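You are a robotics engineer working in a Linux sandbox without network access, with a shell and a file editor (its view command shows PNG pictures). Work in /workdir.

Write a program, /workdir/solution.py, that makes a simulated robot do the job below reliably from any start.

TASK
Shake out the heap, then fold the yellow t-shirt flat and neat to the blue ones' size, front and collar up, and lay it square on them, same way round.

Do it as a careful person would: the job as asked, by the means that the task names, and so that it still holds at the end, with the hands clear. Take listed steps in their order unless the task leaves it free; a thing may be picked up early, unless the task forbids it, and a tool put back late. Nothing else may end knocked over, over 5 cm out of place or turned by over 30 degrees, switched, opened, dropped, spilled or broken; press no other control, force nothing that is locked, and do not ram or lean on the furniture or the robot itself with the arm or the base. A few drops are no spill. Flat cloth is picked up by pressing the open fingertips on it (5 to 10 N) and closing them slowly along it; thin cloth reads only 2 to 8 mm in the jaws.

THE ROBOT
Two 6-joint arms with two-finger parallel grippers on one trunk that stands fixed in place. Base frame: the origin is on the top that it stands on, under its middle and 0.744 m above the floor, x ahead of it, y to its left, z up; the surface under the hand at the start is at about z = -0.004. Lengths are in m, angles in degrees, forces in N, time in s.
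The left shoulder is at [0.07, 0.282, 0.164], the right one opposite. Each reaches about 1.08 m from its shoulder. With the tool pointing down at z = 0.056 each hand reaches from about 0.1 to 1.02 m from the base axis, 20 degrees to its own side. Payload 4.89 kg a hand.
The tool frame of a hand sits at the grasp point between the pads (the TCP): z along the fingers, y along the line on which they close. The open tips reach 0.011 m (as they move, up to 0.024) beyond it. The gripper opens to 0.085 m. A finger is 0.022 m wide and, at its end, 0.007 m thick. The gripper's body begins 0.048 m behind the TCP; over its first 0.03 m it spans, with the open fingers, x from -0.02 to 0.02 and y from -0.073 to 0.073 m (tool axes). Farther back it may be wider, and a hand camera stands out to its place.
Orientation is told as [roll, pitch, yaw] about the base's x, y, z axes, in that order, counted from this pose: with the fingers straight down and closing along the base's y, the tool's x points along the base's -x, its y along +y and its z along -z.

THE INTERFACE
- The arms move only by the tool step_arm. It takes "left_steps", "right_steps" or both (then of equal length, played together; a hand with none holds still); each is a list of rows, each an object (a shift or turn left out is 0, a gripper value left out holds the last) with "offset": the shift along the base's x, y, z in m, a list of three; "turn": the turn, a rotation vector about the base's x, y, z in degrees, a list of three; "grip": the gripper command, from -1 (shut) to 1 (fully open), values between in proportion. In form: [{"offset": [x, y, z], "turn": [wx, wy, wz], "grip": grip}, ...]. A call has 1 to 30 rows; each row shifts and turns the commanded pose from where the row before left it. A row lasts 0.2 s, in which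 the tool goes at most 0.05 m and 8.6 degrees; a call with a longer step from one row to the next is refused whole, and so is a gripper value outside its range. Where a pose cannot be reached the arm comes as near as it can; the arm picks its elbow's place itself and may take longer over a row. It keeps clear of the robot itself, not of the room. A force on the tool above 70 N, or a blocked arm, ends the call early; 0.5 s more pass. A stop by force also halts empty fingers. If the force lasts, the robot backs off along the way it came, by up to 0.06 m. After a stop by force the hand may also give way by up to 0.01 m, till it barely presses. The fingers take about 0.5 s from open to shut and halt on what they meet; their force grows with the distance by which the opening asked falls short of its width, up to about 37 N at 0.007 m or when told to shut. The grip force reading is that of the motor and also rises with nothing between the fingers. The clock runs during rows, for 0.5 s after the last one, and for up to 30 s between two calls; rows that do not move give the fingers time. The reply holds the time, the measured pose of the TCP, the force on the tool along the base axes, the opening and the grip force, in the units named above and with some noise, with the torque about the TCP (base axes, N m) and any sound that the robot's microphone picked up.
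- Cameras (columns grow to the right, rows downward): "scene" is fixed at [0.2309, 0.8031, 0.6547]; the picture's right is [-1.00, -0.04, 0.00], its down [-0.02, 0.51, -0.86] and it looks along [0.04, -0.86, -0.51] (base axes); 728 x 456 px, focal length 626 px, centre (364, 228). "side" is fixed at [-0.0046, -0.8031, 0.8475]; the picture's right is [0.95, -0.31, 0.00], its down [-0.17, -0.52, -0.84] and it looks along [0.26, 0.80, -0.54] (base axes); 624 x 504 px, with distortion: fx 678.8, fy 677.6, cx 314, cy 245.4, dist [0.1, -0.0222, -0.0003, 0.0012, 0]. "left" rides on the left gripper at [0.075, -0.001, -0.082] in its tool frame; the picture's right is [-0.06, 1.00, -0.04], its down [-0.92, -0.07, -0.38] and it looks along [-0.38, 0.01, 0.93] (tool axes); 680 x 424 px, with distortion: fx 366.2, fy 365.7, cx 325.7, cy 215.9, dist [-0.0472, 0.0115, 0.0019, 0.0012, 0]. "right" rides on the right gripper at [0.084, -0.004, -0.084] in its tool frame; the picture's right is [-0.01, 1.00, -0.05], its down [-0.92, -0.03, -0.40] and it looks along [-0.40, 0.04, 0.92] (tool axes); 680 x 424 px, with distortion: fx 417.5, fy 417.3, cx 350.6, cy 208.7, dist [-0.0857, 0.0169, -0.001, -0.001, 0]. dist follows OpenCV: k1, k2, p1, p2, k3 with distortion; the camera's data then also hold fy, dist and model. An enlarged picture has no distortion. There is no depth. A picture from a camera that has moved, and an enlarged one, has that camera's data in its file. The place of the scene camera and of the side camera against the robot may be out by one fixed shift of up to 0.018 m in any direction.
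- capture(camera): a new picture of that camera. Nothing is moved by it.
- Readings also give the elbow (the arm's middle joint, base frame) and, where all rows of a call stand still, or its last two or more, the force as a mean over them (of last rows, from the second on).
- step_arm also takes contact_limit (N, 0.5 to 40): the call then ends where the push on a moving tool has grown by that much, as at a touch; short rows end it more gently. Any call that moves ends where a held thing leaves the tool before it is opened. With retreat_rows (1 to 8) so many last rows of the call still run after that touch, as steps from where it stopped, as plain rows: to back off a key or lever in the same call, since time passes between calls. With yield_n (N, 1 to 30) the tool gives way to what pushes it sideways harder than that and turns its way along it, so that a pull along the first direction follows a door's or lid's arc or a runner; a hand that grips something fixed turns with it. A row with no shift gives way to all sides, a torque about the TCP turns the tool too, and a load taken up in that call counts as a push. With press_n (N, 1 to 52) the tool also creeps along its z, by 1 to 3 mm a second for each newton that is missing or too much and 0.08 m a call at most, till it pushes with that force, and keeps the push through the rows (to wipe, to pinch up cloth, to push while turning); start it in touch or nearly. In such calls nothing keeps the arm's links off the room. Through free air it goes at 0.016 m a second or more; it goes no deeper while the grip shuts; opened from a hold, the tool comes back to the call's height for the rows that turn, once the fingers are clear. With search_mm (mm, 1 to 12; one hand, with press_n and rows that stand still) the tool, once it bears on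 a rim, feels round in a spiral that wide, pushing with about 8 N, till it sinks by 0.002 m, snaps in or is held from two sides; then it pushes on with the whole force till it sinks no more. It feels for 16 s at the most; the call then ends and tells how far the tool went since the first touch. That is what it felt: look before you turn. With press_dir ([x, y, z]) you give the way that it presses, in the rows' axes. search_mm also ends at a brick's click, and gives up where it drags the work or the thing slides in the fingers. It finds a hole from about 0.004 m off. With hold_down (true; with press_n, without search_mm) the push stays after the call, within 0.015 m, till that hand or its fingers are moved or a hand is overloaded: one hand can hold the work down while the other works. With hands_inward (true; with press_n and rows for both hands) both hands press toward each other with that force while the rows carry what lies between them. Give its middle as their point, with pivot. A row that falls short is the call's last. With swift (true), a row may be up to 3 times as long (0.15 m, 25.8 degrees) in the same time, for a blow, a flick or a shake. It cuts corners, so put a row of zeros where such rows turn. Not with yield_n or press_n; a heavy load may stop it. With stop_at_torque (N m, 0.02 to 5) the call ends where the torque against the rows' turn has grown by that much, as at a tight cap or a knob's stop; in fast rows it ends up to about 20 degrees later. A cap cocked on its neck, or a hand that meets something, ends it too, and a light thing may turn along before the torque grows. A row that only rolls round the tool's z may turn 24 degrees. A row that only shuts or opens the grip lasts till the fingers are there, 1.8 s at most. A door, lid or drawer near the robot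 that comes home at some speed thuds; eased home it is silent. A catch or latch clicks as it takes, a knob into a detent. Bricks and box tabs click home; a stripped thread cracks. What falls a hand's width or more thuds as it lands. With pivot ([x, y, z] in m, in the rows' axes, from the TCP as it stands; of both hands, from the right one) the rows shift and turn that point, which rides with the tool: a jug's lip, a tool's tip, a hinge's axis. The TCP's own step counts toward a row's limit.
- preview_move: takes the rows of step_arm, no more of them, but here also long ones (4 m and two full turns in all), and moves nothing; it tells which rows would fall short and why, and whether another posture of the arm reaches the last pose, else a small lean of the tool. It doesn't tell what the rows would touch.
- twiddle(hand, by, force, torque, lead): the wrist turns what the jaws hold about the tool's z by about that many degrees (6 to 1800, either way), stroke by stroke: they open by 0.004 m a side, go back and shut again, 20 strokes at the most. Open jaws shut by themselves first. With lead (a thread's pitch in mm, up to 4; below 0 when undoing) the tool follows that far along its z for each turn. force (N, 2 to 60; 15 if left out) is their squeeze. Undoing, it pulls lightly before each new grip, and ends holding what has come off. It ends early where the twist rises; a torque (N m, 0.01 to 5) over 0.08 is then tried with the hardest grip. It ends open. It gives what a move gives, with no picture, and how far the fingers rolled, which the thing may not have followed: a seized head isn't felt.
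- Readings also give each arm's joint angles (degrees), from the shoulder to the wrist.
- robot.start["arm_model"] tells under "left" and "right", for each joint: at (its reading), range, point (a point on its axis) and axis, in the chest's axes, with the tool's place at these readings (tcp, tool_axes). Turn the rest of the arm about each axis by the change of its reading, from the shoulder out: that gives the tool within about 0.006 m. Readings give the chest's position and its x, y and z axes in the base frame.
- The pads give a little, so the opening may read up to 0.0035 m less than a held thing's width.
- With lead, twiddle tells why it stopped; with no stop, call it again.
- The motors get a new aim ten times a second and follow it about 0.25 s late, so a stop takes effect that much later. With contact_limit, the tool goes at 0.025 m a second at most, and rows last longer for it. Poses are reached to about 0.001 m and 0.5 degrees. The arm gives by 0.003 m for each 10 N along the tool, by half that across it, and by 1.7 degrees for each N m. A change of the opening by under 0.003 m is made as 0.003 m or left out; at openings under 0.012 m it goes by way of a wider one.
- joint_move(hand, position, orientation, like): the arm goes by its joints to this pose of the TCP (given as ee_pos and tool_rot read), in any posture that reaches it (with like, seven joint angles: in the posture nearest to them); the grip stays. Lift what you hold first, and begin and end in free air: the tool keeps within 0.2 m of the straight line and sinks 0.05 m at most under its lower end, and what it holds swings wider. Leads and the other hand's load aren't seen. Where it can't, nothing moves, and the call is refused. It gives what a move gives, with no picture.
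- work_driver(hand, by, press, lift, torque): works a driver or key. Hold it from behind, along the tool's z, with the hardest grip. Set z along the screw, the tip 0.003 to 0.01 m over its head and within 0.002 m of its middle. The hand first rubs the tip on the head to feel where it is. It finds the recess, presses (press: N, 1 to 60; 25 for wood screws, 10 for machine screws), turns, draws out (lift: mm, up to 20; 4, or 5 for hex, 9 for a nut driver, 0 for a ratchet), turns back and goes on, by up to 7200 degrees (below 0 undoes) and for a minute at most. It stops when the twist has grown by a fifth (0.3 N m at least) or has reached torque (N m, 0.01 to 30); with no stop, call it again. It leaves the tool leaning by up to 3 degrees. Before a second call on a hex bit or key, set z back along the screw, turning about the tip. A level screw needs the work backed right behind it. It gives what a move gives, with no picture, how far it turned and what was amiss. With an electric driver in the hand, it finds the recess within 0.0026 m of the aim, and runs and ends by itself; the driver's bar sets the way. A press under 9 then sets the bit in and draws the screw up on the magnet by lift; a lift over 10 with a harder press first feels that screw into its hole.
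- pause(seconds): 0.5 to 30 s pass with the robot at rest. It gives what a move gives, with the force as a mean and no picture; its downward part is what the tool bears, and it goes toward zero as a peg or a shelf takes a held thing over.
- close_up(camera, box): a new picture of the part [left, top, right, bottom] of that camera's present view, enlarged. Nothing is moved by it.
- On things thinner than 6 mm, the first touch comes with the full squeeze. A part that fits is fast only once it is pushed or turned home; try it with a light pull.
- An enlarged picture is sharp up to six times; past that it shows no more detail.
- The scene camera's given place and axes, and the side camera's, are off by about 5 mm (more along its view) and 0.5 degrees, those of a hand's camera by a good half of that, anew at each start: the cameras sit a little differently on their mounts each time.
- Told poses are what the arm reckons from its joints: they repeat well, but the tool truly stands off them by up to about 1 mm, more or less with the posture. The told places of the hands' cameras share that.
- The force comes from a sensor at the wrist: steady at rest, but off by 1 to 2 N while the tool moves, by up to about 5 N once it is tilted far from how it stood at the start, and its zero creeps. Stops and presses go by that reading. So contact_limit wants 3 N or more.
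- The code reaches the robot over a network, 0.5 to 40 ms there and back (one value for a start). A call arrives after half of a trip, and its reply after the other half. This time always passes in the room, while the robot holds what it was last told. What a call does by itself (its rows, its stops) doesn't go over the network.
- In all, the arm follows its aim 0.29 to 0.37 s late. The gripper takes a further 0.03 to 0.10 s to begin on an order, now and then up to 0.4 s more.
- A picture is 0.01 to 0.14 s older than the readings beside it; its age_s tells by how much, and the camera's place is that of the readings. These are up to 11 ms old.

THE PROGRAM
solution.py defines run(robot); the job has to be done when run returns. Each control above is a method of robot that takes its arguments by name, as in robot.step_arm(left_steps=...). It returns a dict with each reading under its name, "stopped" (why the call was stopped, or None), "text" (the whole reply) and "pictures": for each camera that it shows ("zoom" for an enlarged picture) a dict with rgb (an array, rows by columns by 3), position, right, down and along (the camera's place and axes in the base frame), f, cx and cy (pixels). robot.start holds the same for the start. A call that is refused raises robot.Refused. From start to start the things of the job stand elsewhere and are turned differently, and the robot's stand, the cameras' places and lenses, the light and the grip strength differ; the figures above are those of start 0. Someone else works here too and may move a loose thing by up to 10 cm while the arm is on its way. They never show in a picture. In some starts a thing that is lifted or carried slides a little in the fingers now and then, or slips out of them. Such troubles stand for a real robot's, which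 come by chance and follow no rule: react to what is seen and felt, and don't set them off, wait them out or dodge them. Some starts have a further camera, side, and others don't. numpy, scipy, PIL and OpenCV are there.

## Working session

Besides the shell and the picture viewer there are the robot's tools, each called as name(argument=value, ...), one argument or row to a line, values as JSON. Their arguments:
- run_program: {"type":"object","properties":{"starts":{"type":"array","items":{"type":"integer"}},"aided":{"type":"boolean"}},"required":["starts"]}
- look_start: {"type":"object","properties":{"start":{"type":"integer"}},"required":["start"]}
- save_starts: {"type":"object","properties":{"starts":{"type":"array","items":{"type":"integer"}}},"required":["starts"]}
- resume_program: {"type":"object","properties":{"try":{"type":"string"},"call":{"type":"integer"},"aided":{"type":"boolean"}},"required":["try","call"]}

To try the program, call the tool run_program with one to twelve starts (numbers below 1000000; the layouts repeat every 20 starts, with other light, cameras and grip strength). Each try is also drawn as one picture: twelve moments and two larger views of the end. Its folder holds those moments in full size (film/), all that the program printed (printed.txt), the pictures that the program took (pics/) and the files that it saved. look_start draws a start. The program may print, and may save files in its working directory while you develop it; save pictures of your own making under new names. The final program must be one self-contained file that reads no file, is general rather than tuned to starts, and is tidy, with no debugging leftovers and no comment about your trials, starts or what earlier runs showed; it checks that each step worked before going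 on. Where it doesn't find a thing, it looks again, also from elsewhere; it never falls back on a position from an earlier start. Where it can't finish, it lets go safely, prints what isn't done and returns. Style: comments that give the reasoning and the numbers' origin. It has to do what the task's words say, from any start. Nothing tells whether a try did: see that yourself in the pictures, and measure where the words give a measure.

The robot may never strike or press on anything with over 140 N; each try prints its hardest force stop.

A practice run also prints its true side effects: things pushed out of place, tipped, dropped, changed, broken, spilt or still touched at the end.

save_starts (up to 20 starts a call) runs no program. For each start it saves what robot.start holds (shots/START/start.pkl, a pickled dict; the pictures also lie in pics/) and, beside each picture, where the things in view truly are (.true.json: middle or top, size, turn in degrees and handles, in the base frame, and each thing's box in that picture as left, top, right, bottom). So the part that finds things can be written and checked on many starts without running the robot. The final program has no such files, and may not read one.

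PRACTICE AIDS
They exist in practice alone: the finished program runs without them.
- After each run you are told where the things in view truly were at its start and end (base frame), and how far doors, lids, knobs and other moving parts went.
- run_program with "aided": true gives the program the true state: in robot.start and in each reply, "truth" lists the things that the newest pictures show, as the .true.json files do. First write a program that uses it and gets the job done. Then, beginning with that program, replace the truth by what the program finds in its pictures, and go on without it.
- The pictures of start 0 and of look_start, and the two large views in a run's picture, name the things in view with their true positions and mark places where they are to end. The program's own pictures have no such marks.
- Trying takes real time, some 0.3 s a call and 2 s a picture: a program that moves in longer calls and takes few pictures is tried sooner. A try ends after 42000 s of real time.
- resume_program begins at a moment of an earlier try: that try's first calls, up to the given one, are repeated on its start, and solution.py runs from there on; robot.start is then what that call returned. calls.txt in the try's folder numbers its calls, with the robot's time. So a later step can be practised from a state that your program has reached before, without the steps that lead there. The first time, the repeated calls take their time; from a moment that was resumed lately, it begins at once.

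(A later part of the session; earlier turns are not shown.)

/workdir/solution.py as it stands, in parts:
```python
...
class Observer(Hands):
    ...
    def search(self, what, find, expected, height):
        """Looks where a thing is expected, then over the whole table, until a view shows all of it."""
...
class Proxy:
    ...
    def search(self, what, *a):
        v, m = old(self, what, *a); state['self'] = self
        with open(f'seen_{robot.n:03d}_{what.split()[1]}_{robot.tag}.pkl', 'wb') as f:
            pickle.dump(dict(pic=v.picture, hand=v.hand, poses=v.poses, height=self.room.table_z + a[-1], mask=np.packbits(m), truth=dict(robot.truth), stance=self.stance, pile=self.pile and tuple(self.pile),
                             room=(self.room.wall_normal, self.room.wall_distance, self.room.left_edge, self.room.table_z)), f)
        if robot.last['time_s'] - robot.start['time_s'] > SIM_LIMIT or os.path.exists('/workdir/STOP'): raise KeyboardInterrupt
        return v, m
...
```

```bash
cd /workdir && cat src/10_geom.py src/30_camera.py src/40_table.py src/42_pile.py src/44_shirt.py
```

```text
# ---------------------------------------------------------------------------- geometry
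# A pose is [x, y, z, yaw, lean_x, lean_y]: the tool points down, is turned by yaw about the
# vertical, and then its wrist leans toward the level vector (lean_x, lean_y), in degrees.
# Poses blend linearly, and the yaw is never wrapped, so the wrist stays inside its range.

def unit(v):
    v = np.asarray(v, float)
    return v / np.maximum(np.linalg.norm(v, axis=-1, keepdims=True), 1e-9)


def perp(v):
    """The level vector v, turned a quarter to the left."""
    return np.stack([-v[..., 1], v[..., 0]], -1)


def heading(v):
    return math.degrees(math.atan2(v[1], v[0]))


def direction(degrees):
    a = np.radians(degrees)
    return np.stack([np.cos(a), np.sin(a)], -1)


def wrap(degrees, period=360.0):
    return (degrees + period / 2) % period - period / 2


def placed(points, origin, along):
    """Base-frame places of points that are given along a direction and to the left of it."""
    return origin + np.asarray(points, float) @ [along, perp(along)]


def pose(xy, z, yaw=0.0, lean=(0.0, 0.0)):
    return np.array([xy[0], xy[1], z, yaw, lean[0], lean[1]], float)


def tool_axes(poses):
    """The tool's x, y and z axes as the columns of a matrix, for each pose."""
    poses = np.asarray(poses, float)
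    lean = np.radians(np.linalg.norm(poses[..., 4:], axis=-1, keepdims=True))
    wrist = np.concatenate([np.sin(lean) * unit(poses[..., 4:]), np.cos(lean)], -1)
    axes = np.zeros((*poses.shape[:-1], 3, 3))
    axes[..., :2, 0], axes[..., :2, 1], axes[..., 2, 2] = -direction(poses[..., 3]), direction(poses[..., 3] + 90), 1
    # Leaning is the same as mirroring in the level plane, and then in the one that leans half as far.
    normal = unit(wrist + UP)[..., None]
    return axes - 2 * normal * (np.swapaxes(normal, -1, -2) @ axes)


# ---------------------------------------------------------------------------- pictures
# Pictures are redrawn as maps of a level plane: rows run along x and columns along y.
CELL = 0.002
MAP_ORIGIN = np.array([-0.3, -0.95])
MAP_XY = np.stack(np.meshgrid(np.arange(650), np.arange(950), indexing="ij"), -1) * CELL + MAP_ORIGIN
MAP_XY = MAP_XY.astype(np.float32)


def to_cells(xy):
    """Base-frame points as (column, row) of a map, the order that OpenCV draws in."""
    return ((np.asarray(xy) - MAP_ORIGIN) / CELL)[..., ::-1]


def from_cells(cells):
    return np.asarray(cells, float)[..., ::-1] * CELL + MAP_ORIGIN


def sample(image, xy):
    cells = to_cells(xy)
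    return ndimage.map_coordinates(image, [np.atleast_1d(cells[..., 1]), np.atleast_1d(cells[..., 0])],
                                   order=1, mode="nearest", output=float)


def blur(image, cells):
    return cv2.GaussianBlur(np.asarray(image, np.float32), (0, 0), cells)


def local_mean(values, mask, cells):
    """Round each cell, the mean of the values that lie in the mask."""
    return (blur(values * mask, cells) + 1e-4 * values[mask].mean()) / (blur(mask, cells) + 1e-4)


def disc(cells):
    return cv2.getStructuringElement(cv2.MORPH_ELLIPSE, (2 * cells + 1,) * 2)


def grow(mask, cells):
    """The mask widened by so many cells, or narrowed if they are below 0."""
    return (cv2.dilate if cells > 0 else cv2.erode)(mask.astype(np.uint8), disc(abs(cells))) > 0


def polygon_mask(xy):
    mask = np.zeros(MAP_XY.shape[:2], np.uint8)
    return cv2.fillPoly(mask, [np.round(to_cells(xy)).astype(np.int32)], 1) > 0


def filled(mask):
    contours, _ = cv2.findContours(mask.astype(np.uint8), cv2.RETR_EXTERNAL, cv2.CHAIN_APPROX_SIMPLE)
    return cv2.drawContours(np.zeros(mask.shape, np.uint8), contours, -1, 1, cv2.FILLED) > 0


def largest_part(mask):
    count, labels, stats, _ = cv2.connectedComponentsWithStats(mask.astype(np.uint8))
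    return labels == 1 + np.argmax(stats[1:, cv2.CC_STAT_AREA]) if count > 1 else mask


def area_of(mask):
    return mask.sum() * CELL ** 2


def outline(mask):
    contours, _ = cv2.findContours(mask.astype(np.uint8), cv2.RETR_EXTERNAL, cv2.CHAIN_APPROX_NONE)
    return from_cells(max(contours, key=cv2.contourArea)[:, 0])


def depth_inside(mask):
    """The distance to the mask's rim in m: above 0 inside it and below 0 outside."""
    inner, outer = (cv2.distanceTransform(m.astype(np.uint8), cv2.DIST_L2, 5) for m in (mask, ~mask))
    return (inner - outer) * CELL


def project(picture, points):
    """Pixels of base-frame points, by OpenCV's lens model; far off the picture if out of sight."""
    d = np.asarray(points, np.float32) - np.float32(picture["position"])
    depth = np.maximum(d @ np.float32(picture["along"]), 1e-4)
    x, y = d @ np.float32(picture["right"]) / depth, d @ np.float32(picture["down"]) / depth
    k1, k2, p1, p2, k3 = (float(k) for k in picture.get("dist", [0] * 5))
    r2 = np.minimum(x * x + y * y, 2.0)
    scale = 1 + r2 * (k1 + r2 * (k2 + r2 * k3)) + 2 * np.clip(p1 * y + p2 * x, -0.1, 0.1)
    return np.stack([picture["cx"] + picture["f"] * (x * scale + p2 * r2),
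                     picture["cy"] + picture.get("fy", picture["f"]) * (y * scale + p1 * r2)], -1)


def covered(picture, bodies):
    """The pixels that convex bodies cover, each given by its corners."""
    hidden = np.zeros(picture["rgb"].shape[:2], np.uint8)
    for pixels in np.clip(project(picture, bodies), -3000, 3000).astype(np.int32):
        cv2.fillConvexPoly(hidden, cv2.convexHull(pixels), 1)
    return hidden > 0


def hidden_by_fingers(picture, tool):
    parts = []
    for side in (-1, 1):
        # Tool-frame corners of a pad and of the link behind it, with 1 to 2 mm to spare.
        pad = [[x, side * y, z] for x in (-0.0125, 0.0125) for y, z in
               ((0.041, 0.0125), (0.051, 0.0125), (0.06, -0.008), (0.062, -0.03), (0.041, -0.03))]
        link = [[x, side * y, z] for x in (-0.018, 0.018) for y, z in
                ((0.041, -0.024), (0.06, -0.022), (0.075, -0.035), (0.075, -0.06), (0.04, -0.06))]
        parts += [pad, link]
    return covered(picture, tool[:3] + np.array(parts) @ tool_axes(tool).T)


def hidden_by_robot(picture, hand, poses):
    """The pixels of a hand camera's picture that the open fingers, the arms or the mast cover."""
    own, other = (arm_balls(h, poses[h])[0][0] for h in (hand, OTHER[hand]))
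    centres, radii = np.vstack([MAST, other, own[:12]]), np.concatenate([MAST_RADII, BALL_RADII, BALL_RADII[:12]])
    ahead = (centres - picture["position"]) @ picture["along"] > 1.5 * radii
    spokes = 1.25 * unit([d for d in itertools.product((-1, 0, 1), repeat=3) if any(d)])
    balls = centres[ahead, None] + radii[ahead, None, None] * spokes
    return covered(picture, balls) | hidden_by_fingers(picture, poses[hand])


class View:
    """A hand camera's picture, redrawn on the level plane at a given height."""

    def __init__(self, picture, hand, poses, height):
        self.picture, self.hand, self.poses = picture, hand, poses
        self.eye = np.array(picture["position"], float)
        points = np.dstack([MAP_XY, np.full(MAP_XY.shape[:2], height, np.float32)])
        pixels = project(picture, points).astype(np.float32)
        free = (~hidden_by_robot(picture, hand, poses)).astype(np.uint8)
        self.seen = grow(cv2.remap(free, pixels, None, cv2.INTER_NEAREST) > 0, -2)
        self.rgb = cv2.remap(picture["rgb"], pixels, None, cv2.INTER_LINEAR, borderMode=cv2.BORDER_REPLICATE)
        self.clipped = blur(self.rgb.max(-1), 1.5) > 248  # overexposed, so without grain or true hue

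    def colours(self):
        """Brightness, redness and warmth. They are logarithms, so shade and exposure hardly
        change the last two; the added 10 keeps the grain in dark pixels small."""
        red, green, blue = np.moveaxis(np.log(self.rgb.astype(np.float32) + 10), -1, 0)
        return np.dstack([(red + green) / 2, red - green, (red + green) / 2 - blue])


def shift_between(one, other):
    """How far things lie in the other view from their places in the first, if by 3 cm at most."""
    both = grow(one.seen & other.seen, -8) & (np.linalg.norm(MAP_XY - one.eye[:2], axis=-1) < 0.22)
    # Only fine detail counts, since the arms' soft shadows move.
    first, second = ((blur(light, 1) - blur(light, 4)) * both for light in (one.colours()[..., 0], other.colours()[..., 0]))
    match = cv2.matchTemplate(second, first[15:-15, 15:-15], cv2.TM_CCORR_NORMED)
    return (np.array(np.unravel_index(match.argmax(), match.shape)) - 15) * CELL * (match.max() > 0.5)


# ---------------------------------------------------------------------------- the table

def find_table_edge(views, headings):
    """The straight line where the warm wood ends against the pale wall or floor, with its outward
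    normal at one of these headings: (normal, distance from the origin, length seen)."""
    points, slopes = [], []
    for view in views:
        slope = -np.dstack(np.gradient(blur(view.colours()[..., 2], 2.0)))
        size = np.linalg.norm(slope, axis=-1)
        steep = (size > 0.015) & grow(view.seen, -4)  # grain and shadows stay under this
        steep &= np.linalg.norm(MAP_XY - view.eye[:2], axis=-1) < 1.5 * view.eye[2]
        points.append(MAP_XY[steep])
        slopes.append(slope[steep] / np.maximum(size[steep], 0.05)[:, None])
    points, slopes = np.concatenate(points), np.concatenate(slopes)
    best = (None, 0.0, 0.0)
    for normal in direction(np.asarray(headings, float)):
        facing = unit(slopes) @ normal > 0.95
        votes, steps = np.histogram(points[facing] @ normal, 650, (-0.1, 1.2), weights=slopes[facing] @ normal)
        votes = ndimage.gaussian_filter1d(votes, 1.5) * CELL
        if votes.max() > best[2]:
            best = (normal, steps[votes.argmax()] + 0.001, votes.max())
    return best




# ---------------------------------------------------------------------------- the pile
# A folded shirt as seen from above: its middle, the direction toward its collar, and its size.
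Parcel = collections.namedtuple("Parcel", "middle up length width")
PILE_HEIGHT = 0.04  # two folded shirts of 2 cm each


def fit_parcel(mask, up=None):
    """The rectangle round a folded shirt, turned as near to up as it can be, or else lengthwise."""
    rim = outline(mask)
    turns = direction(np.arange(0, 90, 0.5))
    spans = [np.percentile(rim @ axes.T, [4, 96], axis=0) for axes in (turns, perp(turns))]
    best = np.argmin(np.diff(spans[0], axis=0) * np.diff(spans[1], axis=0))
    sides = [turns[best], perp(turns[best]), -turns[best], -perp(turns[best])]
    middle = spans[0][:, best].mean() * sides[0] + spans[1][:, best].mean() * sides[1]
    sizes = [np.ptp(span[:, best]) for span in spans] * 2
    i = np.argmax(sizes if up is None else np.dot(sides, up))
    return Parcel(middle, sides[i], sizes[i], sizes[i - 1])


def corners_of(parcel, extra=0.0):
    signs = np.array([[1, 1], [1, -1], [-1, -1], [-1, 1]])
    return placed(signs * [parcel.length / 2 + extra, parcel.width / 2 + extra], parcel.middle, parcel.up)


def find_blue(view, table):
    """The mask of the blue cloth on the table. Seen from the wood's colour, blue lies beyond grey."""
    hue = blur(view.colours()[..., 1:], 0.8) @ np.float32([1.0, 0.5])
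    core = grow((hue < -0.13) & table, -3)
    if not core.any():
        return core
    rim_hue = 0.65 * np.median(hue[core]) + 0.35 * np.median(hue[table])
    return grow(grow((hue < rim_hue) & table & grow(core, 12), -1), 1)


def fit_pile(view, mask):
    """The pile as a Parcel. Its collar is at the end where the seams draw dark lines."""
    pile, light = fit_parcel(mask), view.colours()[..., 0]
    lines = np.maximum(local_mean(light, grow(mask, -4), 3) - blur(light, 0.8), 0) ** 2 * grow(mask, -10)

    def lines_at(up):
        return lines[np.linalg.norm(MAP_XY - pile.middle - pile.length / 2 * up, axis=-1) < 0.065].sum()

    return pile._replace(up=max(pile.up, -pile.up, key=lines_at))


# ---------------------------------------------------------------------------- finding the shirt

def rough_patch(view, table, grain, warm):
    """The wood may have the shirt's own colour, but it is smooth along its grain, and cloth is mottled.
    Gives the roughest patch on the table, which reaches about 1.5 cm beyond the cloth."""
    bend = blur(np.sqrt(view.rgb[..., :2].mean(-1)), 1.7)  # the root evens out the camera's noise
    for _ in range(2):
        bend = np.dstack(np.gradient(bend)) @ np.float32(grain)
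    bend, inner = np.abs(bend - blur(bend, 4)), grow(table, -4)
    bend /= np.percentile(blur(bend, 5)[inner & ~view.clipped], 20)  # now 1 stands for that noise
    rough = (local_mean(np.minimum(bend, 3.5), inner, 3.5) > 1.85) & table
    count, labels = cv2.connectedComponents(grow(grow(filled(grow(grow(rough, 2), -2)), -8), 8).astype(np.uint8))
    # Glare is rough too, but it is pale and lacks the hard edges of folds and hems.
    hard = np.bincount(labels[(labels > 0) & (bend > 8) & warm & inner], minlength=count)
    return (labels == hard.argmax()) & (hard.max() > 100)


def best_region(votes, relief, trusted):
    """The region that gathers the most votes for the length of its rim. A cell of rim costs 1, but
    next to nothing where a trusted relief rises steeply inward. Solved by Chambolle and Pock's iteration."""
    def slopes(image):
        return np.stack([np.roll(image, -1, axis) - image for axis in (0, 1)])

    rise = slopes(relief) * trusted
    rise *= 0.96 / np.sqrt(1 + (rise ** 2).sum(0))
    share = ahead = np.float32(votes > 0)
    flow = np.zeros_like(rise)
    for _ in range(500):
        flow += 0.25 * slopes(ahead)
        flow /= np.maximum(1, cv2.magnitude(*flow))
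        push = flow - rise
        gain = votes + push[0] - np.roll(push[0], 1, 0) + push[1] - np.roll(push[1], 1, 1)
        share, before = np.clip(share + 0.5 * gain, 0, 1), share
        ahead = 2 * share - before
    return share > 0.5


def cloth_hue(colours, cloth, wood):
    """For each cell, how far its hue lies toward that of the nearby cloth from halfway to that of
    the nearby wood, and how far those two lie apart; both in units of their scatter."""
    cloth = cloth & (np.abs(colours - np.median(colours[cloth], 0))[..., 1:].max(-1) < 0.3)  # not the print
    means = [np.dstack([local_mean(colours[..., i], mask, cells) for i in range(3)])
             for mask, cells in ((cloth, 25), (wood, 10))]
    scatter = np.cov((colours - means[0])[cloth].T) + np.cov((colours - means[1])[wood].T)
    hues = np.vstack([-scatter[0, 1:] / scatter[0, 0], np.eye(2)])  # takes out what goes with the shade
    hues = hues @ np.linalg.cholesky(np.linalg.inv(hues.T @ scatter @ hues + np.diag([0.005, 0.03]) ** 2))
    here, of_cloth, of_wood = (image @ np.float32(hues) for image in (colours, *means))
    apart = np.linalg.norm(of_cloth - of_wood, axis=-1) + 1e-6
    return np.vecdot(here - (of_cloth + of_wood) / 2, of_cloth - of_wood) / apart, apart


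def find_shirt(view, table, grain):
    """The mask of the shirt within the part of the table that is in sight, or None. At its rim the
    hue may change, and the brightness always rises out of a thin shadow."""
    if (grow(table, -4) & ~view.clipped).sum() < 8000:
        return None
    colours = blur(view.colours(), 0.8)
    rough = rough_patch(view, table, grain, colours[..., 2] > 0.55)
    if not rough.any():
        return None
    box = ndimage.find_objects(np.uint8(grow(rough, 16)))[0]
    colours, rough, table, true_hue = colours[box], rough[box], table[box], ~view.clipped[box]
    core, outer = grow(rough, -12), rough
    open_table = grow(table, -7)  # the pile and the robot's feet have thin shadows too
    for _ in range(2):
        core, ring = core & true_hue, grow(outer, 12) & ~outer & table & true_hue
        if core.sum() < 300 or ring.sum() < 300:
            return None
        hue, apart = cloth_hue(colours, core, ring)
        votes = 0.02 * np.clip(hue * apart, -6, 6) * true_hue + 0.05 * grow(rough, -5) - 0.05 * ~rough
        relief = 50 * colours[..., 0] + 1.5 * np.clip(hue, -apart / 2, apart / 2)
        shirt = best_region(np.float32(np.where(table & grow(rough, 14), votes, -1)), np.float32(relief), open_table)
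        shirt = largest_part(grow(grow(filled(shirt), -2), 2))
        core, outer = grow(shirt, -6), grow(shirt, 3)
    mask = np.zeros(view.seen.shape, bool)
    mask[box] = shirt
    return mask if area_of(mask) > 0.014 else None  # half of the smallest heap
```

```bash
cd /workdir && cat src/57_look.py src/67_places.py
```

```text
# ---------------------------------------------------------------------------- where to look from

class HandCamera:
    """Foresees a hand camera's view from one of its pictures and the hand's pose at that time."""

    def __init__(self, picture, then):
        self.picture = picture
        self.place = (picture["position"] - then[:3]) @ tool_axes(then)
        self.axes = {name: picture[name] @ tool_axes(then) for name in ("right", "down", "along")}

    def at(self, tool):
        axes = tool_axes(tool)
        return dict(self.picture, position=tool[:3] + axes @ self.place,
                    **{name: axes @ axis for name, axis in self.axes.items()})

    def aimed(self, eyes, target, yaws):
        """The hand's poses that put the camera at these places. The fingers cover the picture's
        lower corners, so the target goes a little above its middle."""
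        middle = unit(self.axes["along"] - 0.1 * self.axes["down"])
        poses = np.zeros((len(eyes), 6))
        poses[:, 3] = yaws
        for _ in range(6):
            poses[:, 4:] -= perp(np.degrees(np.cross(tool_axes(poses) @ middle, unit(target - eyes))))
        poses[:, :3] = eyes - tool_axes(poses) @ self.place
        return poses


def plan_look(room, cameras, stance, area):
    """The hand and the stance that show the most of a polygon on the table, from nearly above."""
    rim = rim_points(area)[0]
    points = np.c_[rim, np.zeros(len(rim))]
    target = (points.min(0) + points.max(0)) / 2
    shifts = np.arange(-0.2, 0.21, 0.1)
    choices = np.array(list(itertools.product(shifts, shifts, (0.48, 0.56, 0.64, 0.72, 0.8), range(-150, 151, 30))))
    eyes, options = target + choices[:, :3], []
    # A second look from where a camera stands already would only repeat the mistakes of the first.
    present = [cameras[hand].at(now)["position"] for hand, now in by_hand(stance).items()]
    repeats = np.linalg.norm((eyes[:, None] - present) * [1, 1, 0.45], axis=-1).min(1) < 0.12
    for hand, camera in cameras.items():
        poses = camera.aimed(eyes, target, choices[:, 3])
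        change = poses - by_hand(stance)[hand]
        costs = (np.linalg.norm(choices[:, :2], axis=1) + 0.6 * choices[:, 2] + repeats
                 + 0.15 * np.linalg.norm(change[:, :2], axis=1) + np.abs(change[:, 3]) / 900)
        options += [(costs[i], hand, poses[i]) for i in np.flatnonzero(room.arm_clearance(hand, poses)[1] > 0.015)]
    best = (np.inf, None, None)
    for cost, hand, tool in sorted(options, key=lambda option: option[0])[:500]:
        if cost >= best[0]:
            break
        picture = cameras[hand].at(tool)
        pixels = project(picture, points).astype(np.float32)[None]

        def total(hidden):
            return cost + 20 * (1 - cv2.remap(np.uint8(~hidden), pixels, None, cv2.INTER_NEAREST).mean())

        if total(hidden_by_fingers(picture, tool)) < best[0]:
            stances = with_idle_hand(room, hand, [tool], stance, 0.15)
            if stances is not None:
                option = (total(hidden_by_robot(picture, hand, by_hand(stances[0]))), hand, stances[0])
                best = min(best, option, key=lambda one: one[0])
    return best[1:]


def plan_half_turn(room, camera, hand, stance, xy):
    """Two stances that turn a camera half round on a spot nearly above xy; or None."""
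    shifts = np.arange(-0.15, 0.16, 0.05)
    choices = np.array(list(itertools.product(shifts, shifts, [0.0], range(-240, 61, 30))))
    targets = np.append(xy, 0) + choices[:, :3]
    pairs = np.stack([camera.aimed(targets + 0.54 * UP, targets, choices[:, 3] + turn) for turn in (0, 180)], 1)
    free = (room.arm_clearance(hand, pairs.reshape(-1, 6))[1] > 0.015).reshape(-1, 2).all(1)
    order = np.argsort(np.linalg.norm(choices[:, :2], axis=1) + np.abs(choices[:, 3] + 90) / 900)
    options = (with_idle_hand(room, hand, pair, stance) for pair in pairs[order[free[order]]])
    return next((stances for stances in options if stances is not None), None)


# ---------------------------------------------------------------------------- where to lay the shirt
# The free table is hardly larger than the shirt, and both hands can work close together only in
# some directions. So the shirt is always laid where the moves that follow are possible.
Place = collections.namedtuple("Place", "cost origin along")
LINE_LENGTH = 0.49  # the shirt's diagonal, less the bite: so far it hangs down from one corner
SPREAD_LENGTH = 0.32  # and so far from two corners that lie far apart
WORK_MIDDLE = np.array([0.38, 0.05])  # both hands reach there equally well
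IMPOSSIBLE = 90.0  # the cost of a move without a plan; easy ones cost under 10


def rank_places(room, stance, footprint, moves, rounds=4, spread=60.0):
    """The Places for a footprint whose costs lie within spread of the best, in order. moves(origin, along)
    lists the tracks of the moves that are to follow. They are planned for the roomiest places of each
    direction, and in further rounds for places near the best ones."""
    rim = rim_points(np.array(footprint))[0][::2]
    middle = rim.mean(0)
    rings = np.vstack([rim - middle, 0.8 * (rim - middle)])

    def crowding(centres, turn):
        gaps = sample(room.space, centres[..., None, :] + placed(rings, 0, direction(turn))).min(-1)
        return ((np.maximum(0.05 - gaps, 0) / 0.02) ** 2 + (np.minimum(gaps, 0) / 0.006) ** 2
                + 3 * np.linalg.norm(centres - WORK_MIDDLE, axis=-1))

    def cost_of(spot, bound):
        cost, along = crowding(spot[:2], spot[2]), direction(spot[2])
        for tracks in moves(placed(-middle, spot[:2], along), along):
            plan = cost < bound and plan_tracks(room, tracks, stance, limit=min(IMPOSSIBLE, bound - cost))
            cost += plan.cost if plan else IMPOSSIBLE
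        return cost

    centres = MAP_XY[::20, ::20][room.space[::20, ::20] > 0.08].astype(float)
    roomiest = np.stack([np.insert(centres[np.argsort(crowding(centres, turn))], 2, turn, 1) for turn in range(0, 360, 15)], 1)
    spots, fresh, costs = roomiest[0], np.zeros((0, 3)), []
    scatter = np.array([0.025, 0.025, 7.0])  # about how closely the shirt can be laid
    for done in range(1, rounds + 1):
        spots = np.vstack([spots, roomiest[done % len(roomiest)], fresh])
        for spot in spots[len(costs):]:
            costs.append(cost_of(spot, min(costs, default=np.inf) + spread))
        # A place is only as good as its neighbours, since the shirt may land on any of them.
        near = np.exp(-((wrap(spots[:, None] - spots) / scatter) ** 2).sum(-1))
        means = near @ np.minimum(costs, min(costs) + IMPOSSIBLE) / near.sum(1)
        if means.min() < 6 * done:  # the harder the best place is, the longer the search goes on
            break
        fresh = spots[np.argsort(means)[np.arange(24) ** 2 // 40]]
        fresh += scatter * RANDOM.normal(size=fresh.shape) * RANDOM.uniform(0.3, 1.2, (24, 1))
    return [Place(means[i], placed(-middle, spots[i, :2], direction(spots[i, 2])), direction(spots[i, 2]))
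            for i in np.argsort(means) if costs[i] < min(costs) + spread]


def line_places(room, stance, pile):
    """For the shirt drawn out from one corner, which comes to lie at the origin."""
    def moves(origin, along):
        ends = [Hold(origin + 0.02 * along, along, BITE), Hold(origin - 0.46 * along, -along, BITE)]
        return [carrying_tracks(ends, room.table_z)]

    return rank_places(room, stance, [[0.06, 0], [-0.25, 0.09], [-0.52, 0.04], [-0.52, -0.04], [-0.25, -0.09]], moves)


def spread_places(room, stance, pile):
    """For the shirt laid down by two far corners, with the origin between them. Its hem or its
    shoulders come to lie at the other side; they are taken next."""
    def moves(origin, along):
        pairs = [[(-0.31, -0.14), (-0.31, 0.14)], [(-0.3, -0.01), (-0.13, 0.21)], [(-0.13, -0.21), (-0.3, 0.01)]]
        corners = [Hold(origin + 0.245 * out, out, BITE) for out in (perp(along), -perp(along))]
        # The lay itself counts threefold, since only one of the three pinches is going to be needed.
        return 3 * [laying_tracks(corners, SPREAD_LENGTH, origin, along, room.table_z)] + [
            carrying_tracks([Hold(rim, perp(unit(pair[1] - pair[0])), BITE) for rim in pair], room.table_z)
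            for pair in placed(pairs, origin, along)]

    half = np.array([[0, 0.21], [-0.13, 0.22], [-0.32, 0.15]])
    return rank_places(room, stance, np.vstack([half, half[::-1] * [1, -1]]), moves)


def flat_places(room, stance, pile):
    """For the flat shirt that is to be taken up once more by its hem."""
    def moves(origin, along):
        return [carrying_tracks([Hold(rim, along, BITE) for rim in placed([HEM, HEM * [1, -1]], origin, along)], room.table_z)]

    return rank_places(room, stance, OUTLINE, moves)


def strip_of(shirt, width):
    """The Parcel that the flat shirt makes once its sides are folded in."""
    return Parcel(on_shirt(shirt, [HEM[0] / 2, 0]), -shirt.down, HEM[0] * shirt.size, width)


def halved(strip):
    """The Parcel that a strip makes once its hem is folded up. The round of the fold takes 2 mm off."""
    length = (strip.length + OVERLAP) / 2 - 0.002
    return strip._replace(middle=strip.middle + (strip.length / 2 + OVERLAP - length / 2) * strip.up, length=length)


def folding_moves(shirt, pile, table_z, mask=None):
    """The tracks of all moves from the flat shirt to the pile, as they are to be expected."""
    strip = strip_of(shirt, pile.width)
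    return [half_fold_tracks(strip, table_z), stacking_tracks(halved(strip), pile, table_z),
            *(side_fold_tracks(shirt, side, pile.width, table_z, 0.0, mask) for side in (1, -1))]


def folding_places(room, stance, pile):
    """For the flat shirt that is to be folded and stacked from there."""
    def moves(origin, along):
        return folding_moves(Shirt(origin, along, 1.0, None, None), pile, room.table_z)

    return rank_places(room, stance, OUTLINE, moves, 20, 30.0)
```

```bash
cd /workdir && cat > dev/final.sh <<'E'
cd /workdir && python3 - <<'P'
import glob, ast
parts = []
for f in sorted(glob.glob('src/*.py')):
    s = open(f).read().strip('\n') + '\n'
    open(f, 'w').write(s + '\n\n'); parts.append(s)
s = '\n\n'.join(parts); ast.parse(s); open('solution.py', 'w').write(s)
print(len(s.split('\n')), 'lines, longest', max(map(len, s.split('\n'))))
P
E
sh dev/final.sh; python -m pyflakes solution.py 2>&1 | head; python - <<'E'
import re,ast
s=open('/workdir/solution.py').read(); t=ast.parse(s)
names=[n.name for n in ast.walk(t) if isinstance(n,(ast.FunctionDef,ast.ClassDef))]
for n in t.body:
    if isinstance(n,ast.Assign):
        names+=[x.id for tg in n.targets for x in ast.walk(tg) if isinstance(x,ast.Name)]
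print('unused',[n for n in names if len(re.findall(r'\b'+n+r'\b',s))<2])
print([l for l in s.split('\n') if re.search(r'\b(trial|tries|run \d|start \d|debug|open\(|pickle|truth)',l)])
E
cat dev/fake2.py | head -40; ls runs/042_start243/pics | tail -6; cat dev/t79.py
```

```text
1763 lines, longest 130
python3.13: No module named pyflakes
unused []
['        def tries(hold):', '        options = [(cost, [hold._replace(bite=hold.bite + 0.012 * tries(hold)) for hold in holds], end, ahead)', '                   for cost, holds, end, ahead in options if max(map(tries, holds)) < 2]']
# smoke test of folding and stacking: the kinematic stand-in, with the views of a real run replayed
exec(open('/workdir/dev/fake.py').read().split("os.makedirs")[0]); exec(open('/workdir/dev/t59.py').read().split("if __name__=='__main__':\n  T")[0])
for run in sys.argv[1:]:
    os.chdir('/workdir'); S=list(seqs(run))[-1]; F=sorted(glob.glob(f'{run}/seen_*yellow*')); L=[load_seen(f) for f in S+F[-1:]]; d=L[0][2]
    pick=[L[0],L[1],[l for l in L if 0.055<area_of(l[1])<0.088][0],L[-2],L[-1]]
    r=Fake(2); r.start=pickle.load(open(run+'/start.pkl','rb')); r.r={a:b for a,b in r.start.items() if a!='pictures'}; r.r['text']=''
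    os.makedirs('/tmp/fake_start1',exist_ok=True); os.chdir('/tmp/fake_start1'); os.system('rm -f *')
    G={}; exec(open('/workdir/solution.py').read(),G); Fo=G['Folder']; n=[0]; pinch=Fo.pinch; pt=G['plan_tracks']; res=[]
    def survey(b): 
        b.room=G['Room'](*d['room'][:2]); b.room.left_edge,b.room.table_z=d['room'][2:]; b.pile=G['Parcel'](*d['pile']); b.room.space=room_of(d).space; b.shirt_area=outline(L[0][1])
    def pinch2(b,plan,*a,**k): n[0]+=1; return pinch(b,plan)
    def pt2(*a,**k):
        p=pt(*a,**k)
        if k.get('opening'): res.append(p and f'{p.hands[0][0]}{p.cost:.1f}')
        return p
    G['plan_tracks']=pt2; Fo.survey=survey; Fo.pinch=pinch2; Fo.find_the_pile=lambda b:None; Fo.search=lambda b,*a:pick[min(n[0],4)][:2]
    def work(b): b.survey(); b.fold_and_check()
    Fo.work=work; G['ONCE']=False; G.pop('oblique',None); G['run'](r); print(run,round(r.r['time_s']),res); os.system("grep -A12 EXC log.txt")
261_right.json
261_right.png
263_right.json
263_right.png
277_right.json
277_right.png
# stricter measures of what sticks out; hem against neck before and after stacking
exec(open('/workdir/dev/t59.py').read().split("if __name__=='__main__':\n  T")[0])
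def stick(m,P):
    pts,nr=rim_points(outline(m)); rim=outline(m); out=[]
    for a in (P.up,-P.up,perp(P.up),-perp(P.up)): out.append((rim@a).max()-np.median(pts[nr@a>0.7]@a))
    return 1000*np.array(out)
R=[]
for run in sys.argv[1:]:
    F=sorted(glob.glob(f'{run}/seen_*yellow*')); _,mb,db=load_seen(sorted(glob.glob(f'{run}/seen_*blue*'))[-1])
    for S in seqs(run):
        A=[(f,area_of(load_seen(f)[1])) for f in S]; pa=[f for f,a in A if a<0.055][-1:]
        nxt=[f for f in itertools.takewhile(lambda f:'_stack' in f,F[F.index(S[-1])+1:]) if pickle.load(open(f,'rb'))['height']>0.03]
        if not(pa and nxt): continue
        _,m0,d0=load_seen(S[0]); s=fit_shirt(m0); _,m1,d1=load_seen(pa[0]); _,m2,d2=load_seen(nxt[0]); P=Parcel(*d2['pile']); p=fit_parcel(m1,-s.down); top=fit_parcel(m2,P.up)
        def hem(d,P):
            t=d['truth'].get('shirt'); return 1000*(np.mean(t['own_corners'][:2],0)-t['neck'])[:2]@P.up if t else np.nan
        t=d2['truth'].get('shirt')
        r=[*stick(m2,top),*stick(m2,P),*stick(mb,P),hem(d1,p),hem(d2,P),1000*(t['neck'][2]-t['centre'][2]) if t else np.nan,1000*(p.length-P.length),1000*(top.length-P.length)]
        R.append(r); print(run[-3:],' '.join(f'{x:5.0f}' for x in r))
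print('   ',' '.join(f'{x:>5}' for x in 'up dn l r Pup Pdn Pl Pr Bup Bdn Bl Br hem0 hem1 neckz L0 L1'.split())); print('avg',' '.join(f'{x:5.0f}' for x in np.nanmean(R,0))); print('std',' '.join(f'{x:5.0f}' for x in np.nanstd(R,0)))
```

```bash
cd /workdir && sh dev/final.sh && tail -12 solution.py && md5sum solution.py && rm -rf my/src_045 && cp -r src my/src_045 && ls STOP 2>&1
```

```text
1763 lines, longest 130
        self.insist(self.survey, 3, 300)
        self.insist(self.fold_and_check, 6, 1500)


def run(robot):
    folder = Folder(robot)
    try:
        folder.work()
    except Failed as failure:
        print("Not done: the shirt doesn't lie neatly folded on the pile:", failure)
        with contextlib.suppress(Failed):
            folder.let_go()
646dd68dd4b65fb3b86820065f26bf60  solution.py
ls: cannot access 'STOP': No such file or directory
```

run_program(
  starts=[260,261,262,263,264,265,266,267,268,269,270,271],
)

```text
start 260: the program ran to its end; ended at 285 s after 126 calls; force stops 0; side effects: none; picture: runs/045_start260/film.png
truly, at the start (base frame, m): yellow t-shirt middle [0.184, 0.101, 0.026], its own corners (two of the hem, then the upper outer ends) [[0.154, 0.086, 0.004], [0.18, 0.083, -0.003], [0.253, 0.024, -0.003], [0.144, 0.197, -0.003]], the middle of its top edge [0.225, 0.124, -0.002], 22% lying open; folded blue t-shirt middle [0.311, -0.333, 0.026]; folded blue t-shirt middle [0.306, -0.326, 0.006]
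truly, at the end (base frame, m): yellow t-shirt middle [0.301, -0.334, 0.049], its own corners (two of the hem, then the upper outer ends) [[0.409, -0.336, 0.047], [0.384, -0.395, 0.046], [0.326, -0.295, 0.045], [0.314, -0.34, 0.046]], the middle of its top edge [0.404, -0.369, 0.044], 24% lying open; folded blue t-shirt middle [0.311, -0.333, 0.025]; folded blue t-shirt middle [0.306, -0.326, 0.005]
Trying again: the folded shirt measures 0.275 by 0.166 m, not 0.228 by 0.169 m

start 261: the program ran to its end; ended at 294 s after 118 calls; force stops 0; side effects: none; picture: runs/045_start261/film.png
truly, at the start (base frame, m): yellow t-shirt middle [0.038, 0.154, 0.025], its own corners (two of the hem, then the upper outer ends) [[0.013, 0.132, 0.003], [0.039, 0.135, -0.004], [0.125, 0.096, -0.005], [-0.024, 0.237, -0.004]], the middle of its top edge [0.073, 0.186, -0.004], 22% lying open; folded blue t-shirt middle [0.368, -0.078, 0.024]; folded blue t-shirt middle [0.366, -0.07, 0.004]
truly, at the end (base frame, m): yellow t-shirt middle [0.357, -0.07, 0.046], its own corners (two of the hem, then the upper outer ends) [[0.484, -0.097, 0.044], [0.433, -0.173, 0.044], [0.396, -0.04, 0.046], [0.334, -0.08, 0.044]], the middle of its top edge [0.445, -0.125, 0.045], 28% lying open; folded blue t-shirt middle [0.368, -0.078, 0.024]; folded blue t-shirt middle [0.366, -0.07, 0.004]

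start 262: the program ran to its end; ended at 271 s after 121 calls; force stops 0; side effects: none; picture: runs/045_start262/film.png
truly, at the start (base frame, m): yellow t-shirt middle [0.254, -0.08, 0.028], its own corners (two of the hem, then the upper outer ends) [[0.224, -0.097, 0.006], [0.251, -0.099, -0.001], [0.326, -0.156, -0.001], [0.21, 0.014, -0.001]], the middle of its top edge [0.294, -0.056, 0.0], 21% lying open; folded blue t-shirt middle [0.467, -0.372, 0.028]; folded blue t-shirt middle [0.465, -0.364, 0.008]
truly, at the end (base frame, m): yellow t-shirt middle [0.463, -0.367, 0.049], its own corners (two of the hem, then the upper outer ends) [[0.582, -0.392, 0.043], [0.535, -0.463, 0.052], [0.475, -0.389, 0.049], [0.517, -0.356, 0.047]], the middle of its top edge [0.544, -0.424, 0.05], 26% lying open; folded blue t-shirt middle [0.467, -0.372, 0.027]; folded blue t-shirt middle [0.465, -0.364, 0.007]

start 263: the program ran to its end; ended at 365 s after 168 calls; force stops 0; side effects: none; picture: runs/045_start263/film.png
truly, at the start (base frame, m): yellow t-shirt middle [0.151, -0.04, 0.024], its own corners (two of the hem, then the upper outer ends) [[0.118, -0.049, 0.002], [0.143, -0.058, -0.005], [0.201, -0.131, -0.005], [0.133, 0.062, -0.004]], the middle of its top edge [0.196, -0.027, -0.004], 21% lying open; folded blue t-shirt middle [0.411, -0.348, 0.024]; folded blue t-shirt middle [0.404, -0.343, 0.004]
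truly, at the end (base frame, m): yellow t-shirt middle [0.402, -0.352, 0.045], its own corners (two of the hem, then the upper outer ends) [[0.492, -0.298, 0.044], [0.499, -0.394, 0.041], [0.434, -0.307, 0.049], [0.429, -0.381, 0.043]], the middle of its top edge [0.506, -0.339, 0.043], 26% lying open; folded blue t-shirt middle [0.41, -0.349, 0.023]; folded blue t-shirt middle [0.404, -0.343, 0.003]

start 264: the program ran to its end; ended at 308 s after 131 calls; force stops 0; side effects: none; picture: runs/045_start264/film.png
truly, at the start (base frame, m): yellow t-shirt middle [0.178, -0.03, 0.023], its own corners (two of the hem, then the upper outer ends) [[0.146, -0.041, 0.001], [0.172, -0.048, -0.006], [0.236, -0.117, -0.007], [0.152, 0.07, -0.006]], the middle of its top edge [0.222, -0.013, -0.006], 21% lying open; folded blue t-shirt middle [0.289, -0.276, 0.022]; folded blue t-shirt middle [0.282, -0.272, 0.002]
truly, at the end (base frame, m): yellow t-shirt middle [0.266, -0.287, 0.042], its own corners (two of the hem, then the upper outer ends) [[0.376, -0.24, 0.044], [0.396, -0.315, 0.04], [0.24, -0.276, 0.049], [0.302, -0.34, 0.043]], the middle of its top edge [0.369, -0.271, 0.045], 25% lying open; folded blue t-shirt middle [0.291, -0.274, 0.02]; folded blue t-shirt middle [0.283, -0.272, 0.001]

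start 265: the program ran to its end; ended at 607 s after 287 calls; force stops 0; side effects: none; picture: runs/045_start265/film.png
truly, at the start (base frame, m): yellow t-shirt middle [0.276, 0.149, 0.027], its own corners (two of the hem, then the upper outer ends) [[0.243, 0.142, 0.005], [0.267, 0.132, -0.002], [0.322, 0.056, -0.002], [0.262, 0.252, -0.002]], the middle of its top edge [0.321, 0.161, -0.002], 22% lying open; folded blue t-shirt middle [0.476, -0.171, 0.027]; folded blue t-shirt middle [0.469, -0.167, 0.007]
truly, at the end (base frame, m): yellow t-shirt middle [0.469, -0.172, 0.049], its own corners (two of the hem, then the upper outer ends) [[0.564, -0.131, 0.046], [0.551, -0.186, 0.046], [0.477, -0.113, 0.045], [0.454, -0.143, 0.049]], the middle of its top edge [0.586, -0.172, 0.038], 25% lying open; folded blue t-shirt middle [0.476, -0.171, 0.025]; folded blue t-shirt middle [0.469, -0.167, 0.006]
Trying again: the collar isn't in the middle
Trying again: the collar isn't in the middle

start 266: the program ran to its end; ended at 406 s after 182 calls; force stops 0; side effects: none; picture: runs/045_start266/film.png
truly, at the start (base frame, m): yellow t-shirt middle [0.162, 0.035, 0.03], its own corners (two of the hem, then the upper outer ends) [[0.128, 0.031, 0.008], [0.152, 0.018, 0.001], [0.198, -0.063, 0.001], [0.16, 0.138, 0.001]], the middle of its top edge [0.209, 0.041, 0.001], 21% lying open; folded blue t-shirt middle [0.392, -0.256, 0.03]; folded blue t-shirt middle [0.384, -0.255, 0.009]
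truly, at the end (base frame, m): yellow t-shirt middle [0.379, -0.261, 0.051], its own corners (two of the hem, then the upper outer ends) [[0.422, -0.163, 0.046], [0.481, -0.219, 0.042], [0.372, -0.195, 0.048], [0.399, -0.29, 0.052]], the middle of its top edge [0.476, -0.198, 0.045], 28% lying open; folded blue t-shirt middle [0.392, -0.256, 0.028]; folded blue t-shirt middle [0.384, -0.255, 0.009]

start 267: the program ran to its end; ended at 266 s after 128 calls; force stops 0; side effects: none; picture: runs/045_start267/film.png
truly, at the start (base frame, m): yellow t-shirt middle [0.163, -0.066, 0.026], its own corners (two of the hem, then the upper outer ends) [[0.131, -0.074, 0.004], [0.156, -0.083, -0.003], [0.213, -0.157, -0.004], [0.147, 0.036, -0.003]], the middle of its top edge [0.209, -0.053, -0.003], 21% lying open; folded blue t-shirt middle [0.372, -0.418, 0.025]; folded blue t-shirt middle [0.366, -0.411, 0.005]
truly, at the end (base frame, m): yellow t-shirt middle [0.358, -0.412, 0.046], its own corners (two of the hem, then the upper outer ends) [[0.461, -0.406, 0.052], [0.432, -0.463, 0.054], [0.396, -0.371, 0.045], [0.367, -0.415, 0.049]], the middle of its top edge [0.46, -0.439, 0.04], 26% lying open; folded blue t-shirt middle [0.372, -0.418, 0.024]; folded blue t-shirt middle [0.366, -0.411, 0.005]

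start 268: the program ran to its end; ended at 504 s after 222 calls; force stops 0; side effects: none; picture: runs/045_start268/film.png
truly, at the start (base frame, m): yellow t-shirt middle [0.153, -0.19, 0.023], its own corners (two of the hem, then the upper outer ends) [[0.136, -0.219, 0.0], [0.16, -0.208, -0.007], [0.254, -0.219, -0.007], [0.069, -0.131, -0.006]], the middle of its top edge [0.176, -0.149, -0.006], 22% lying open; folded blue t-shirt middle [0.439, -0.317, 0.022]; folded blue t-shirt middle [0.431, -0.319, 0.002]
truly, at the end (base frame, m): yellow t-shirt middle [0.429, -0.324, 0.044], its own corners (two of the hem, then the upper outer ends) [[0.457, -0.212, 0.04], [0.526, -0.246, 0.04], [0.433, -0.334, 0.046], [0.416, -0.302, 0.044]], the middle of its top edge [0.497, -0.249, 0.047], 26% lying open; folded blue t-shirt middle [0.441, -0.319, 0.021]; folded blue t-shirt middle [0.432, -0.319, 0.002]

start 269: the program ran to its end; ended at 380 s after 170 calls; force stops 0; side effects: none; picture: runs/045_start269/film.png
truly, at the start (base frame, m): yellow t-shirt middle [0.232, 0.018, 0.025], its own corners (two of the hem, then the upper outer ends) [[0.198, 0.013, 0.002], [0.223, 0.002, -0.004], [0.274, -0.077, -0.005], [0.222, 0.122, -0.004]], the middle of its top edge [0.278, 0.028, -0.004], 21% lying open; folded blue t-shirt middle [0.405, -0.255, 0.024]; folded blue t-shirt middle [0.398, -0.251, 0.004]
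truly, at the end (base frame, m): yellow t-shirt middle [0.392, -0.252, 0.046], its own corners (two of the hem, then the upper outer ends) [[0.492, -0.193, 0.05], [0.511, -0.266, 0.042], [0.407, -0.225, 0.047], [0.414, -0.282, 0.044]], the middle of its top edge [0.493, -0.22, 0.051], 26% lying open; folded blue t-shirt middle [0.405, -0.256, 0.023]; folded blue t-shirt middle [0.398, -0.251, 0.004]

start 270: the program ran to its end; ended at 270 s after 118 calls; force stops 0; side effects: none; picture: runs/045_start270/film.png
truly, at the start (base frame, m): yellow t-shirt middle [0.19, -0.127, 0.03], its own corners (two of the hem, then the upper outer ends) [[0.163, -0.149, 0.008], [0.19, -0.147, 0.001], [0.273, -0.189, 0.001], [0.131, -0.042, 0.001]], the middle of its top edge [0.225, -0.097, 0.001], 22% lying open; folded blue t-shirt middle [0.365, -0.433, 0.03]; folded blue t-shirt middle [0.361, -0.425, 0.01]
truly, at the end (base frame, m): yellow t-shirt middle [0.356, -0.433, 0.054], its own corners (two of the hem, then the upper outer ends) [[0.448, -0.451, 0.05], [0.432, -0.491, 0.059], [0.359, -0.428, 0.053], [0.351, -0.458, 0.048]], the middle of its top edge [0.457, -0.482, 0.048], 25% lying open; folded blue t-shirt middle [0.365, -0.433, 0.029]; folded blue t-shirt middle [0.361, -0.425, 0.009]

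start 271: the program ran to its end; ended at 509 s after 248 calls; force stops 0; side effects: none; picture: runs/045_start271/film.png
truly, at the start (base frame, m): yellow t-shirt middle [0.17, 0.018, 0.025], its own corners (two of the hem, then the upper outer ends) [[0.143, -0.002, 0.003], [0.169, -0.001, -0.004], [0.251, -0.048, -0.004], [0.116, 0.106, -0.004]], the middle of its top edge [0.207, 0.047, -0.004], 21% lying open; folded blue t-shirt middle [0.544, -0.222, 0.025]; folded blue t-shirt middle [0.539, -0.215, 0.005]
truly, at the end (base frame, m): yellow t-shirt middle [0.539, -0.218, 0.046], its own corners (two of the hem, then the upper outer ends) [[0.664, -0.234, 0.041], [0.616, -0.285, 0.045], [0.559, -0.206, 0.049], [0.572, -0.225, 0.039]], the middle of its top edge [0.651, -0.236, 0.045], 27% lying open; folded blue t-shirt middle [0.543, -0.222, 0.023]; folded blue t-shirt middle [0.539, -0.215, 0.004]
Trying again: the collar isn't in the middle
Trying again: the collar isn't in the middle
```

save_starts(
  starts=[260,261,262,263,264,265,266,267,268,269,270,271],
)

```text
shots/260: start.pkl, pics/000_scene.true.json, pics/000_right.true.json, pics/000_left.true.json, pics/000_side.true.json
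shots/261: start.pkl, pics/000_scene.true.json, pics/000_right.true.json, pics/000_left.true.json, pics/000_side.true.json
shots/262: start.pkl, pics/000_scene.true.json, pics/000_right.true.json, pics/000_left.true.json, pics/000_side.true.json
shots/263: start.pkl, pics/000_scene.true.json, pics/000_right.true.json, pics/000_left.true.json, pics/000_side.true.json
shots/264: start.pkl, pics/000_scene.true.json, pics/000_right.true.json, pics/000_left.true.json, pics/000_side.true.json
shots/265: start.pkl, pics/000_scene.true.json, pics/000_right.true.json, pics/000_left.true.json, pics/000_side.true.json
shots/266: start.pkl, pics/000_scene.true.json, pics/000_right.true.json, pics/000_left.true.json, pics/000_side.true.json
shots/267: start.pkl, pics/000_scene.true.json, pics/000_right.true.json, pics/000_left.true.json, pics/000_side.true.json
shots/268: start.pkl, pics/000_scene.true.json, pics/000_right.true.json, pics/000_left.true.json, pics/000_side.true.json
shots/269: start.pkl, pics/000_scene.true.json, pics/000_right.true.json, pics/000_left.true.json, pics/000_side.true.json
shots/270: start.pkl, pics/000_scene.true.json, pics/000_right.true.json, pics/000_left.true.json, pics/000_side.true.json
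shots/271: start.pkl, pics/000_scene.true.json, pics/000_right.true.json, pics/000_left.true.json, pics/000_side.true.json
```

```bash
cd /workdir && ls runs/045_start260 runs/045_start260/film; ls runs/045_start260/pics | tail -4; cat $(ls runs/045_start260/pics/*.json | tail -1); echo; ls shots/260 shots/260/pics; cat shots/260/pics/*scene.true.json | head -c 2500; cat dev/ends.py | head -50
```

```text
runs/045_start260:
calls.txt
film
film.png
pics
printed.txt
solution.py

runs/045_start260/film:
00_0s.png
01_20s.png
02_34s.png
03_52s.png
04_83s.png
05_94s.png
06_141s.png
07_161s.png
08_191s.png
09_225s.png
10_253s.png
11_285s.png
140_right.json
140_right.png
154_right.json
154_right.png
{"position": [0.3043, -0.3292, 0.4818], "right": [-0.5845, -0.8114, 0.0002], "down": [-0.807, 0.5813, 0.104], "along": [-0.0844, 0.0606, -0.9946], "f": 438.7, "cx": 347.3, "cy": 207.8, "fy": 437.7, "dist": [-0.0994, 0.0248, -0.0008, 0.0002, 0], "model": "radial", "age_s": 0.026}
shots/260:
pics
start.pkl

shots/260/pics:
000_left.json
000_left.png
000_left.true.json
000_right.json
000_right.png
000_right.true.json
000_scene.json
000_scene.png
000_scene.true.json
000_side.json
000_side.png
000_side.true.json
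{"time_s": 0.0, "things": [{"name": "yellow t-shirt", "centre": [0.184, 0.101, 0.026], "corners": [[0.099, 0.068, 0.07], [0.268, 0.007, -0.002], [0.269, 0.162, -0.003], [0.076, 0.165, 0.015]], "top_z": 0.096, "own_corners": [[0.154, 0.086, 0.004], [0.18, 0.083, -0.003], [0.253, 0.024, -0.003], [0.144, 0.197, -0.003]], "lies_open": 0.22, "neck": [0.225, 0.124, -0.002], "box": [388, 314, 458, 423]}, {"name": "folded blue t-shirt", "centre": [0.311, -0.333, 0.026], "corners": [[0.373, -0.446, 0.031], [0.42, -0.266, 0.033], [0.217, -0.238, 0.028], [0.182, -0.373, 0.028]], "top_z": 0.036, "box": [509, 208, 613, 286]}, {"name": "folded blue t-shirt", "centre": [0.306, -0.326, 0.006], "corners": [[0.363, -0.441, 0.012], [0.418, -0.264, 0.013], [0.218, -0.227, 0.009], [0.176, -0.36, 0.008]], "top_z": 0.016, "box": [507, 225, 608, 293]}]}# final views of a batch: top view with pile outline + oblique views
exec(open('/workdir/dev/seen.py').read().split("if __name__")[0])
T=[]
for run in sorted(sys.argv[1:]):
    F=[f for f in sorted(glob.glob(f'{run}/seen_*yellow_stack*')) if pickle.load(open(f,'rb'))['height']>0.03]
    for f in F[-1:]:
        v,m,d=load_seen(f); P=Parcel(*d['pile']); n=320; R=0.16; g=(np.arange(n)+0.5)/n*2*R-R
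        xy=placed(np.stack(np.meshgrid(-g,-g,indexing='ij'),-1),P.middle,P.up)
        im=cv2.remap(v.picture['rgb'],project(v.picture,np.dstack([xy,np.full((n,n),d['height'])])).astype(np.float32),None,cv2.INTER_CUBIC)
        A=np.array([P.up,perp(P.up)]).T; rel=lambda x:(np.asarray(x)[...,:2]-P.middle)@A
        px=lambda p: np.round((R-rel(p))/(2*R)*n)[...,::-1].astype(np.int32)
        cv2.polylines(im,[px(corners_of(P))],True,(0,0,255))
        for p in px(outline(m))[::2]: cv2.circle(im,tuple(map(int,p)),0,(255,0,0),-1)
        p=fit_parcel(m,P.up); t=d['truth'].get('shirt'); b=d['truth'].get('pile')
        pr=np.median((print_of(v,m)-p.middle-p.length/2*p.up)@A,0)
        print(f[5:27],'mid',rel(p.middle),'turn',round(wrap(heading(p.up)-heading(P.up)),1),'dsize',np.array([p.length-P.length,p.width-P.width]),'corner',np.abs((corners_of(p)-corners_of(P))@A).max().round(3),'fill',round(area_of(m)/p.length/p.width,2),'print',pr,*(['thick',round(t['top_z']-b['top_z'],3),'neck',rel(t['neck']),'hem',rel(t['own_corners'][:2])[:,0],'cen',rel(t['centre'])-rel(b['centre'])] if t and b else []))
        cv2.putText(im,f[9:27],(3,12),0,0.45,(255,255,255),1); T.append(im)
        O=sorted(glob.glob(f'{run}/cap_*obl.pkl')) if f==F[-1] else []
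        if O: 
            o=[cv2.resize(pickle.load(open(x,'rb'))['pic']['rgb'][::-1,::-1][100:,20:-20],(320,160),interpolation=cv2.INTER_AREA) for x in O]; T.append(np.vstack(o))
grid(T,6)
```

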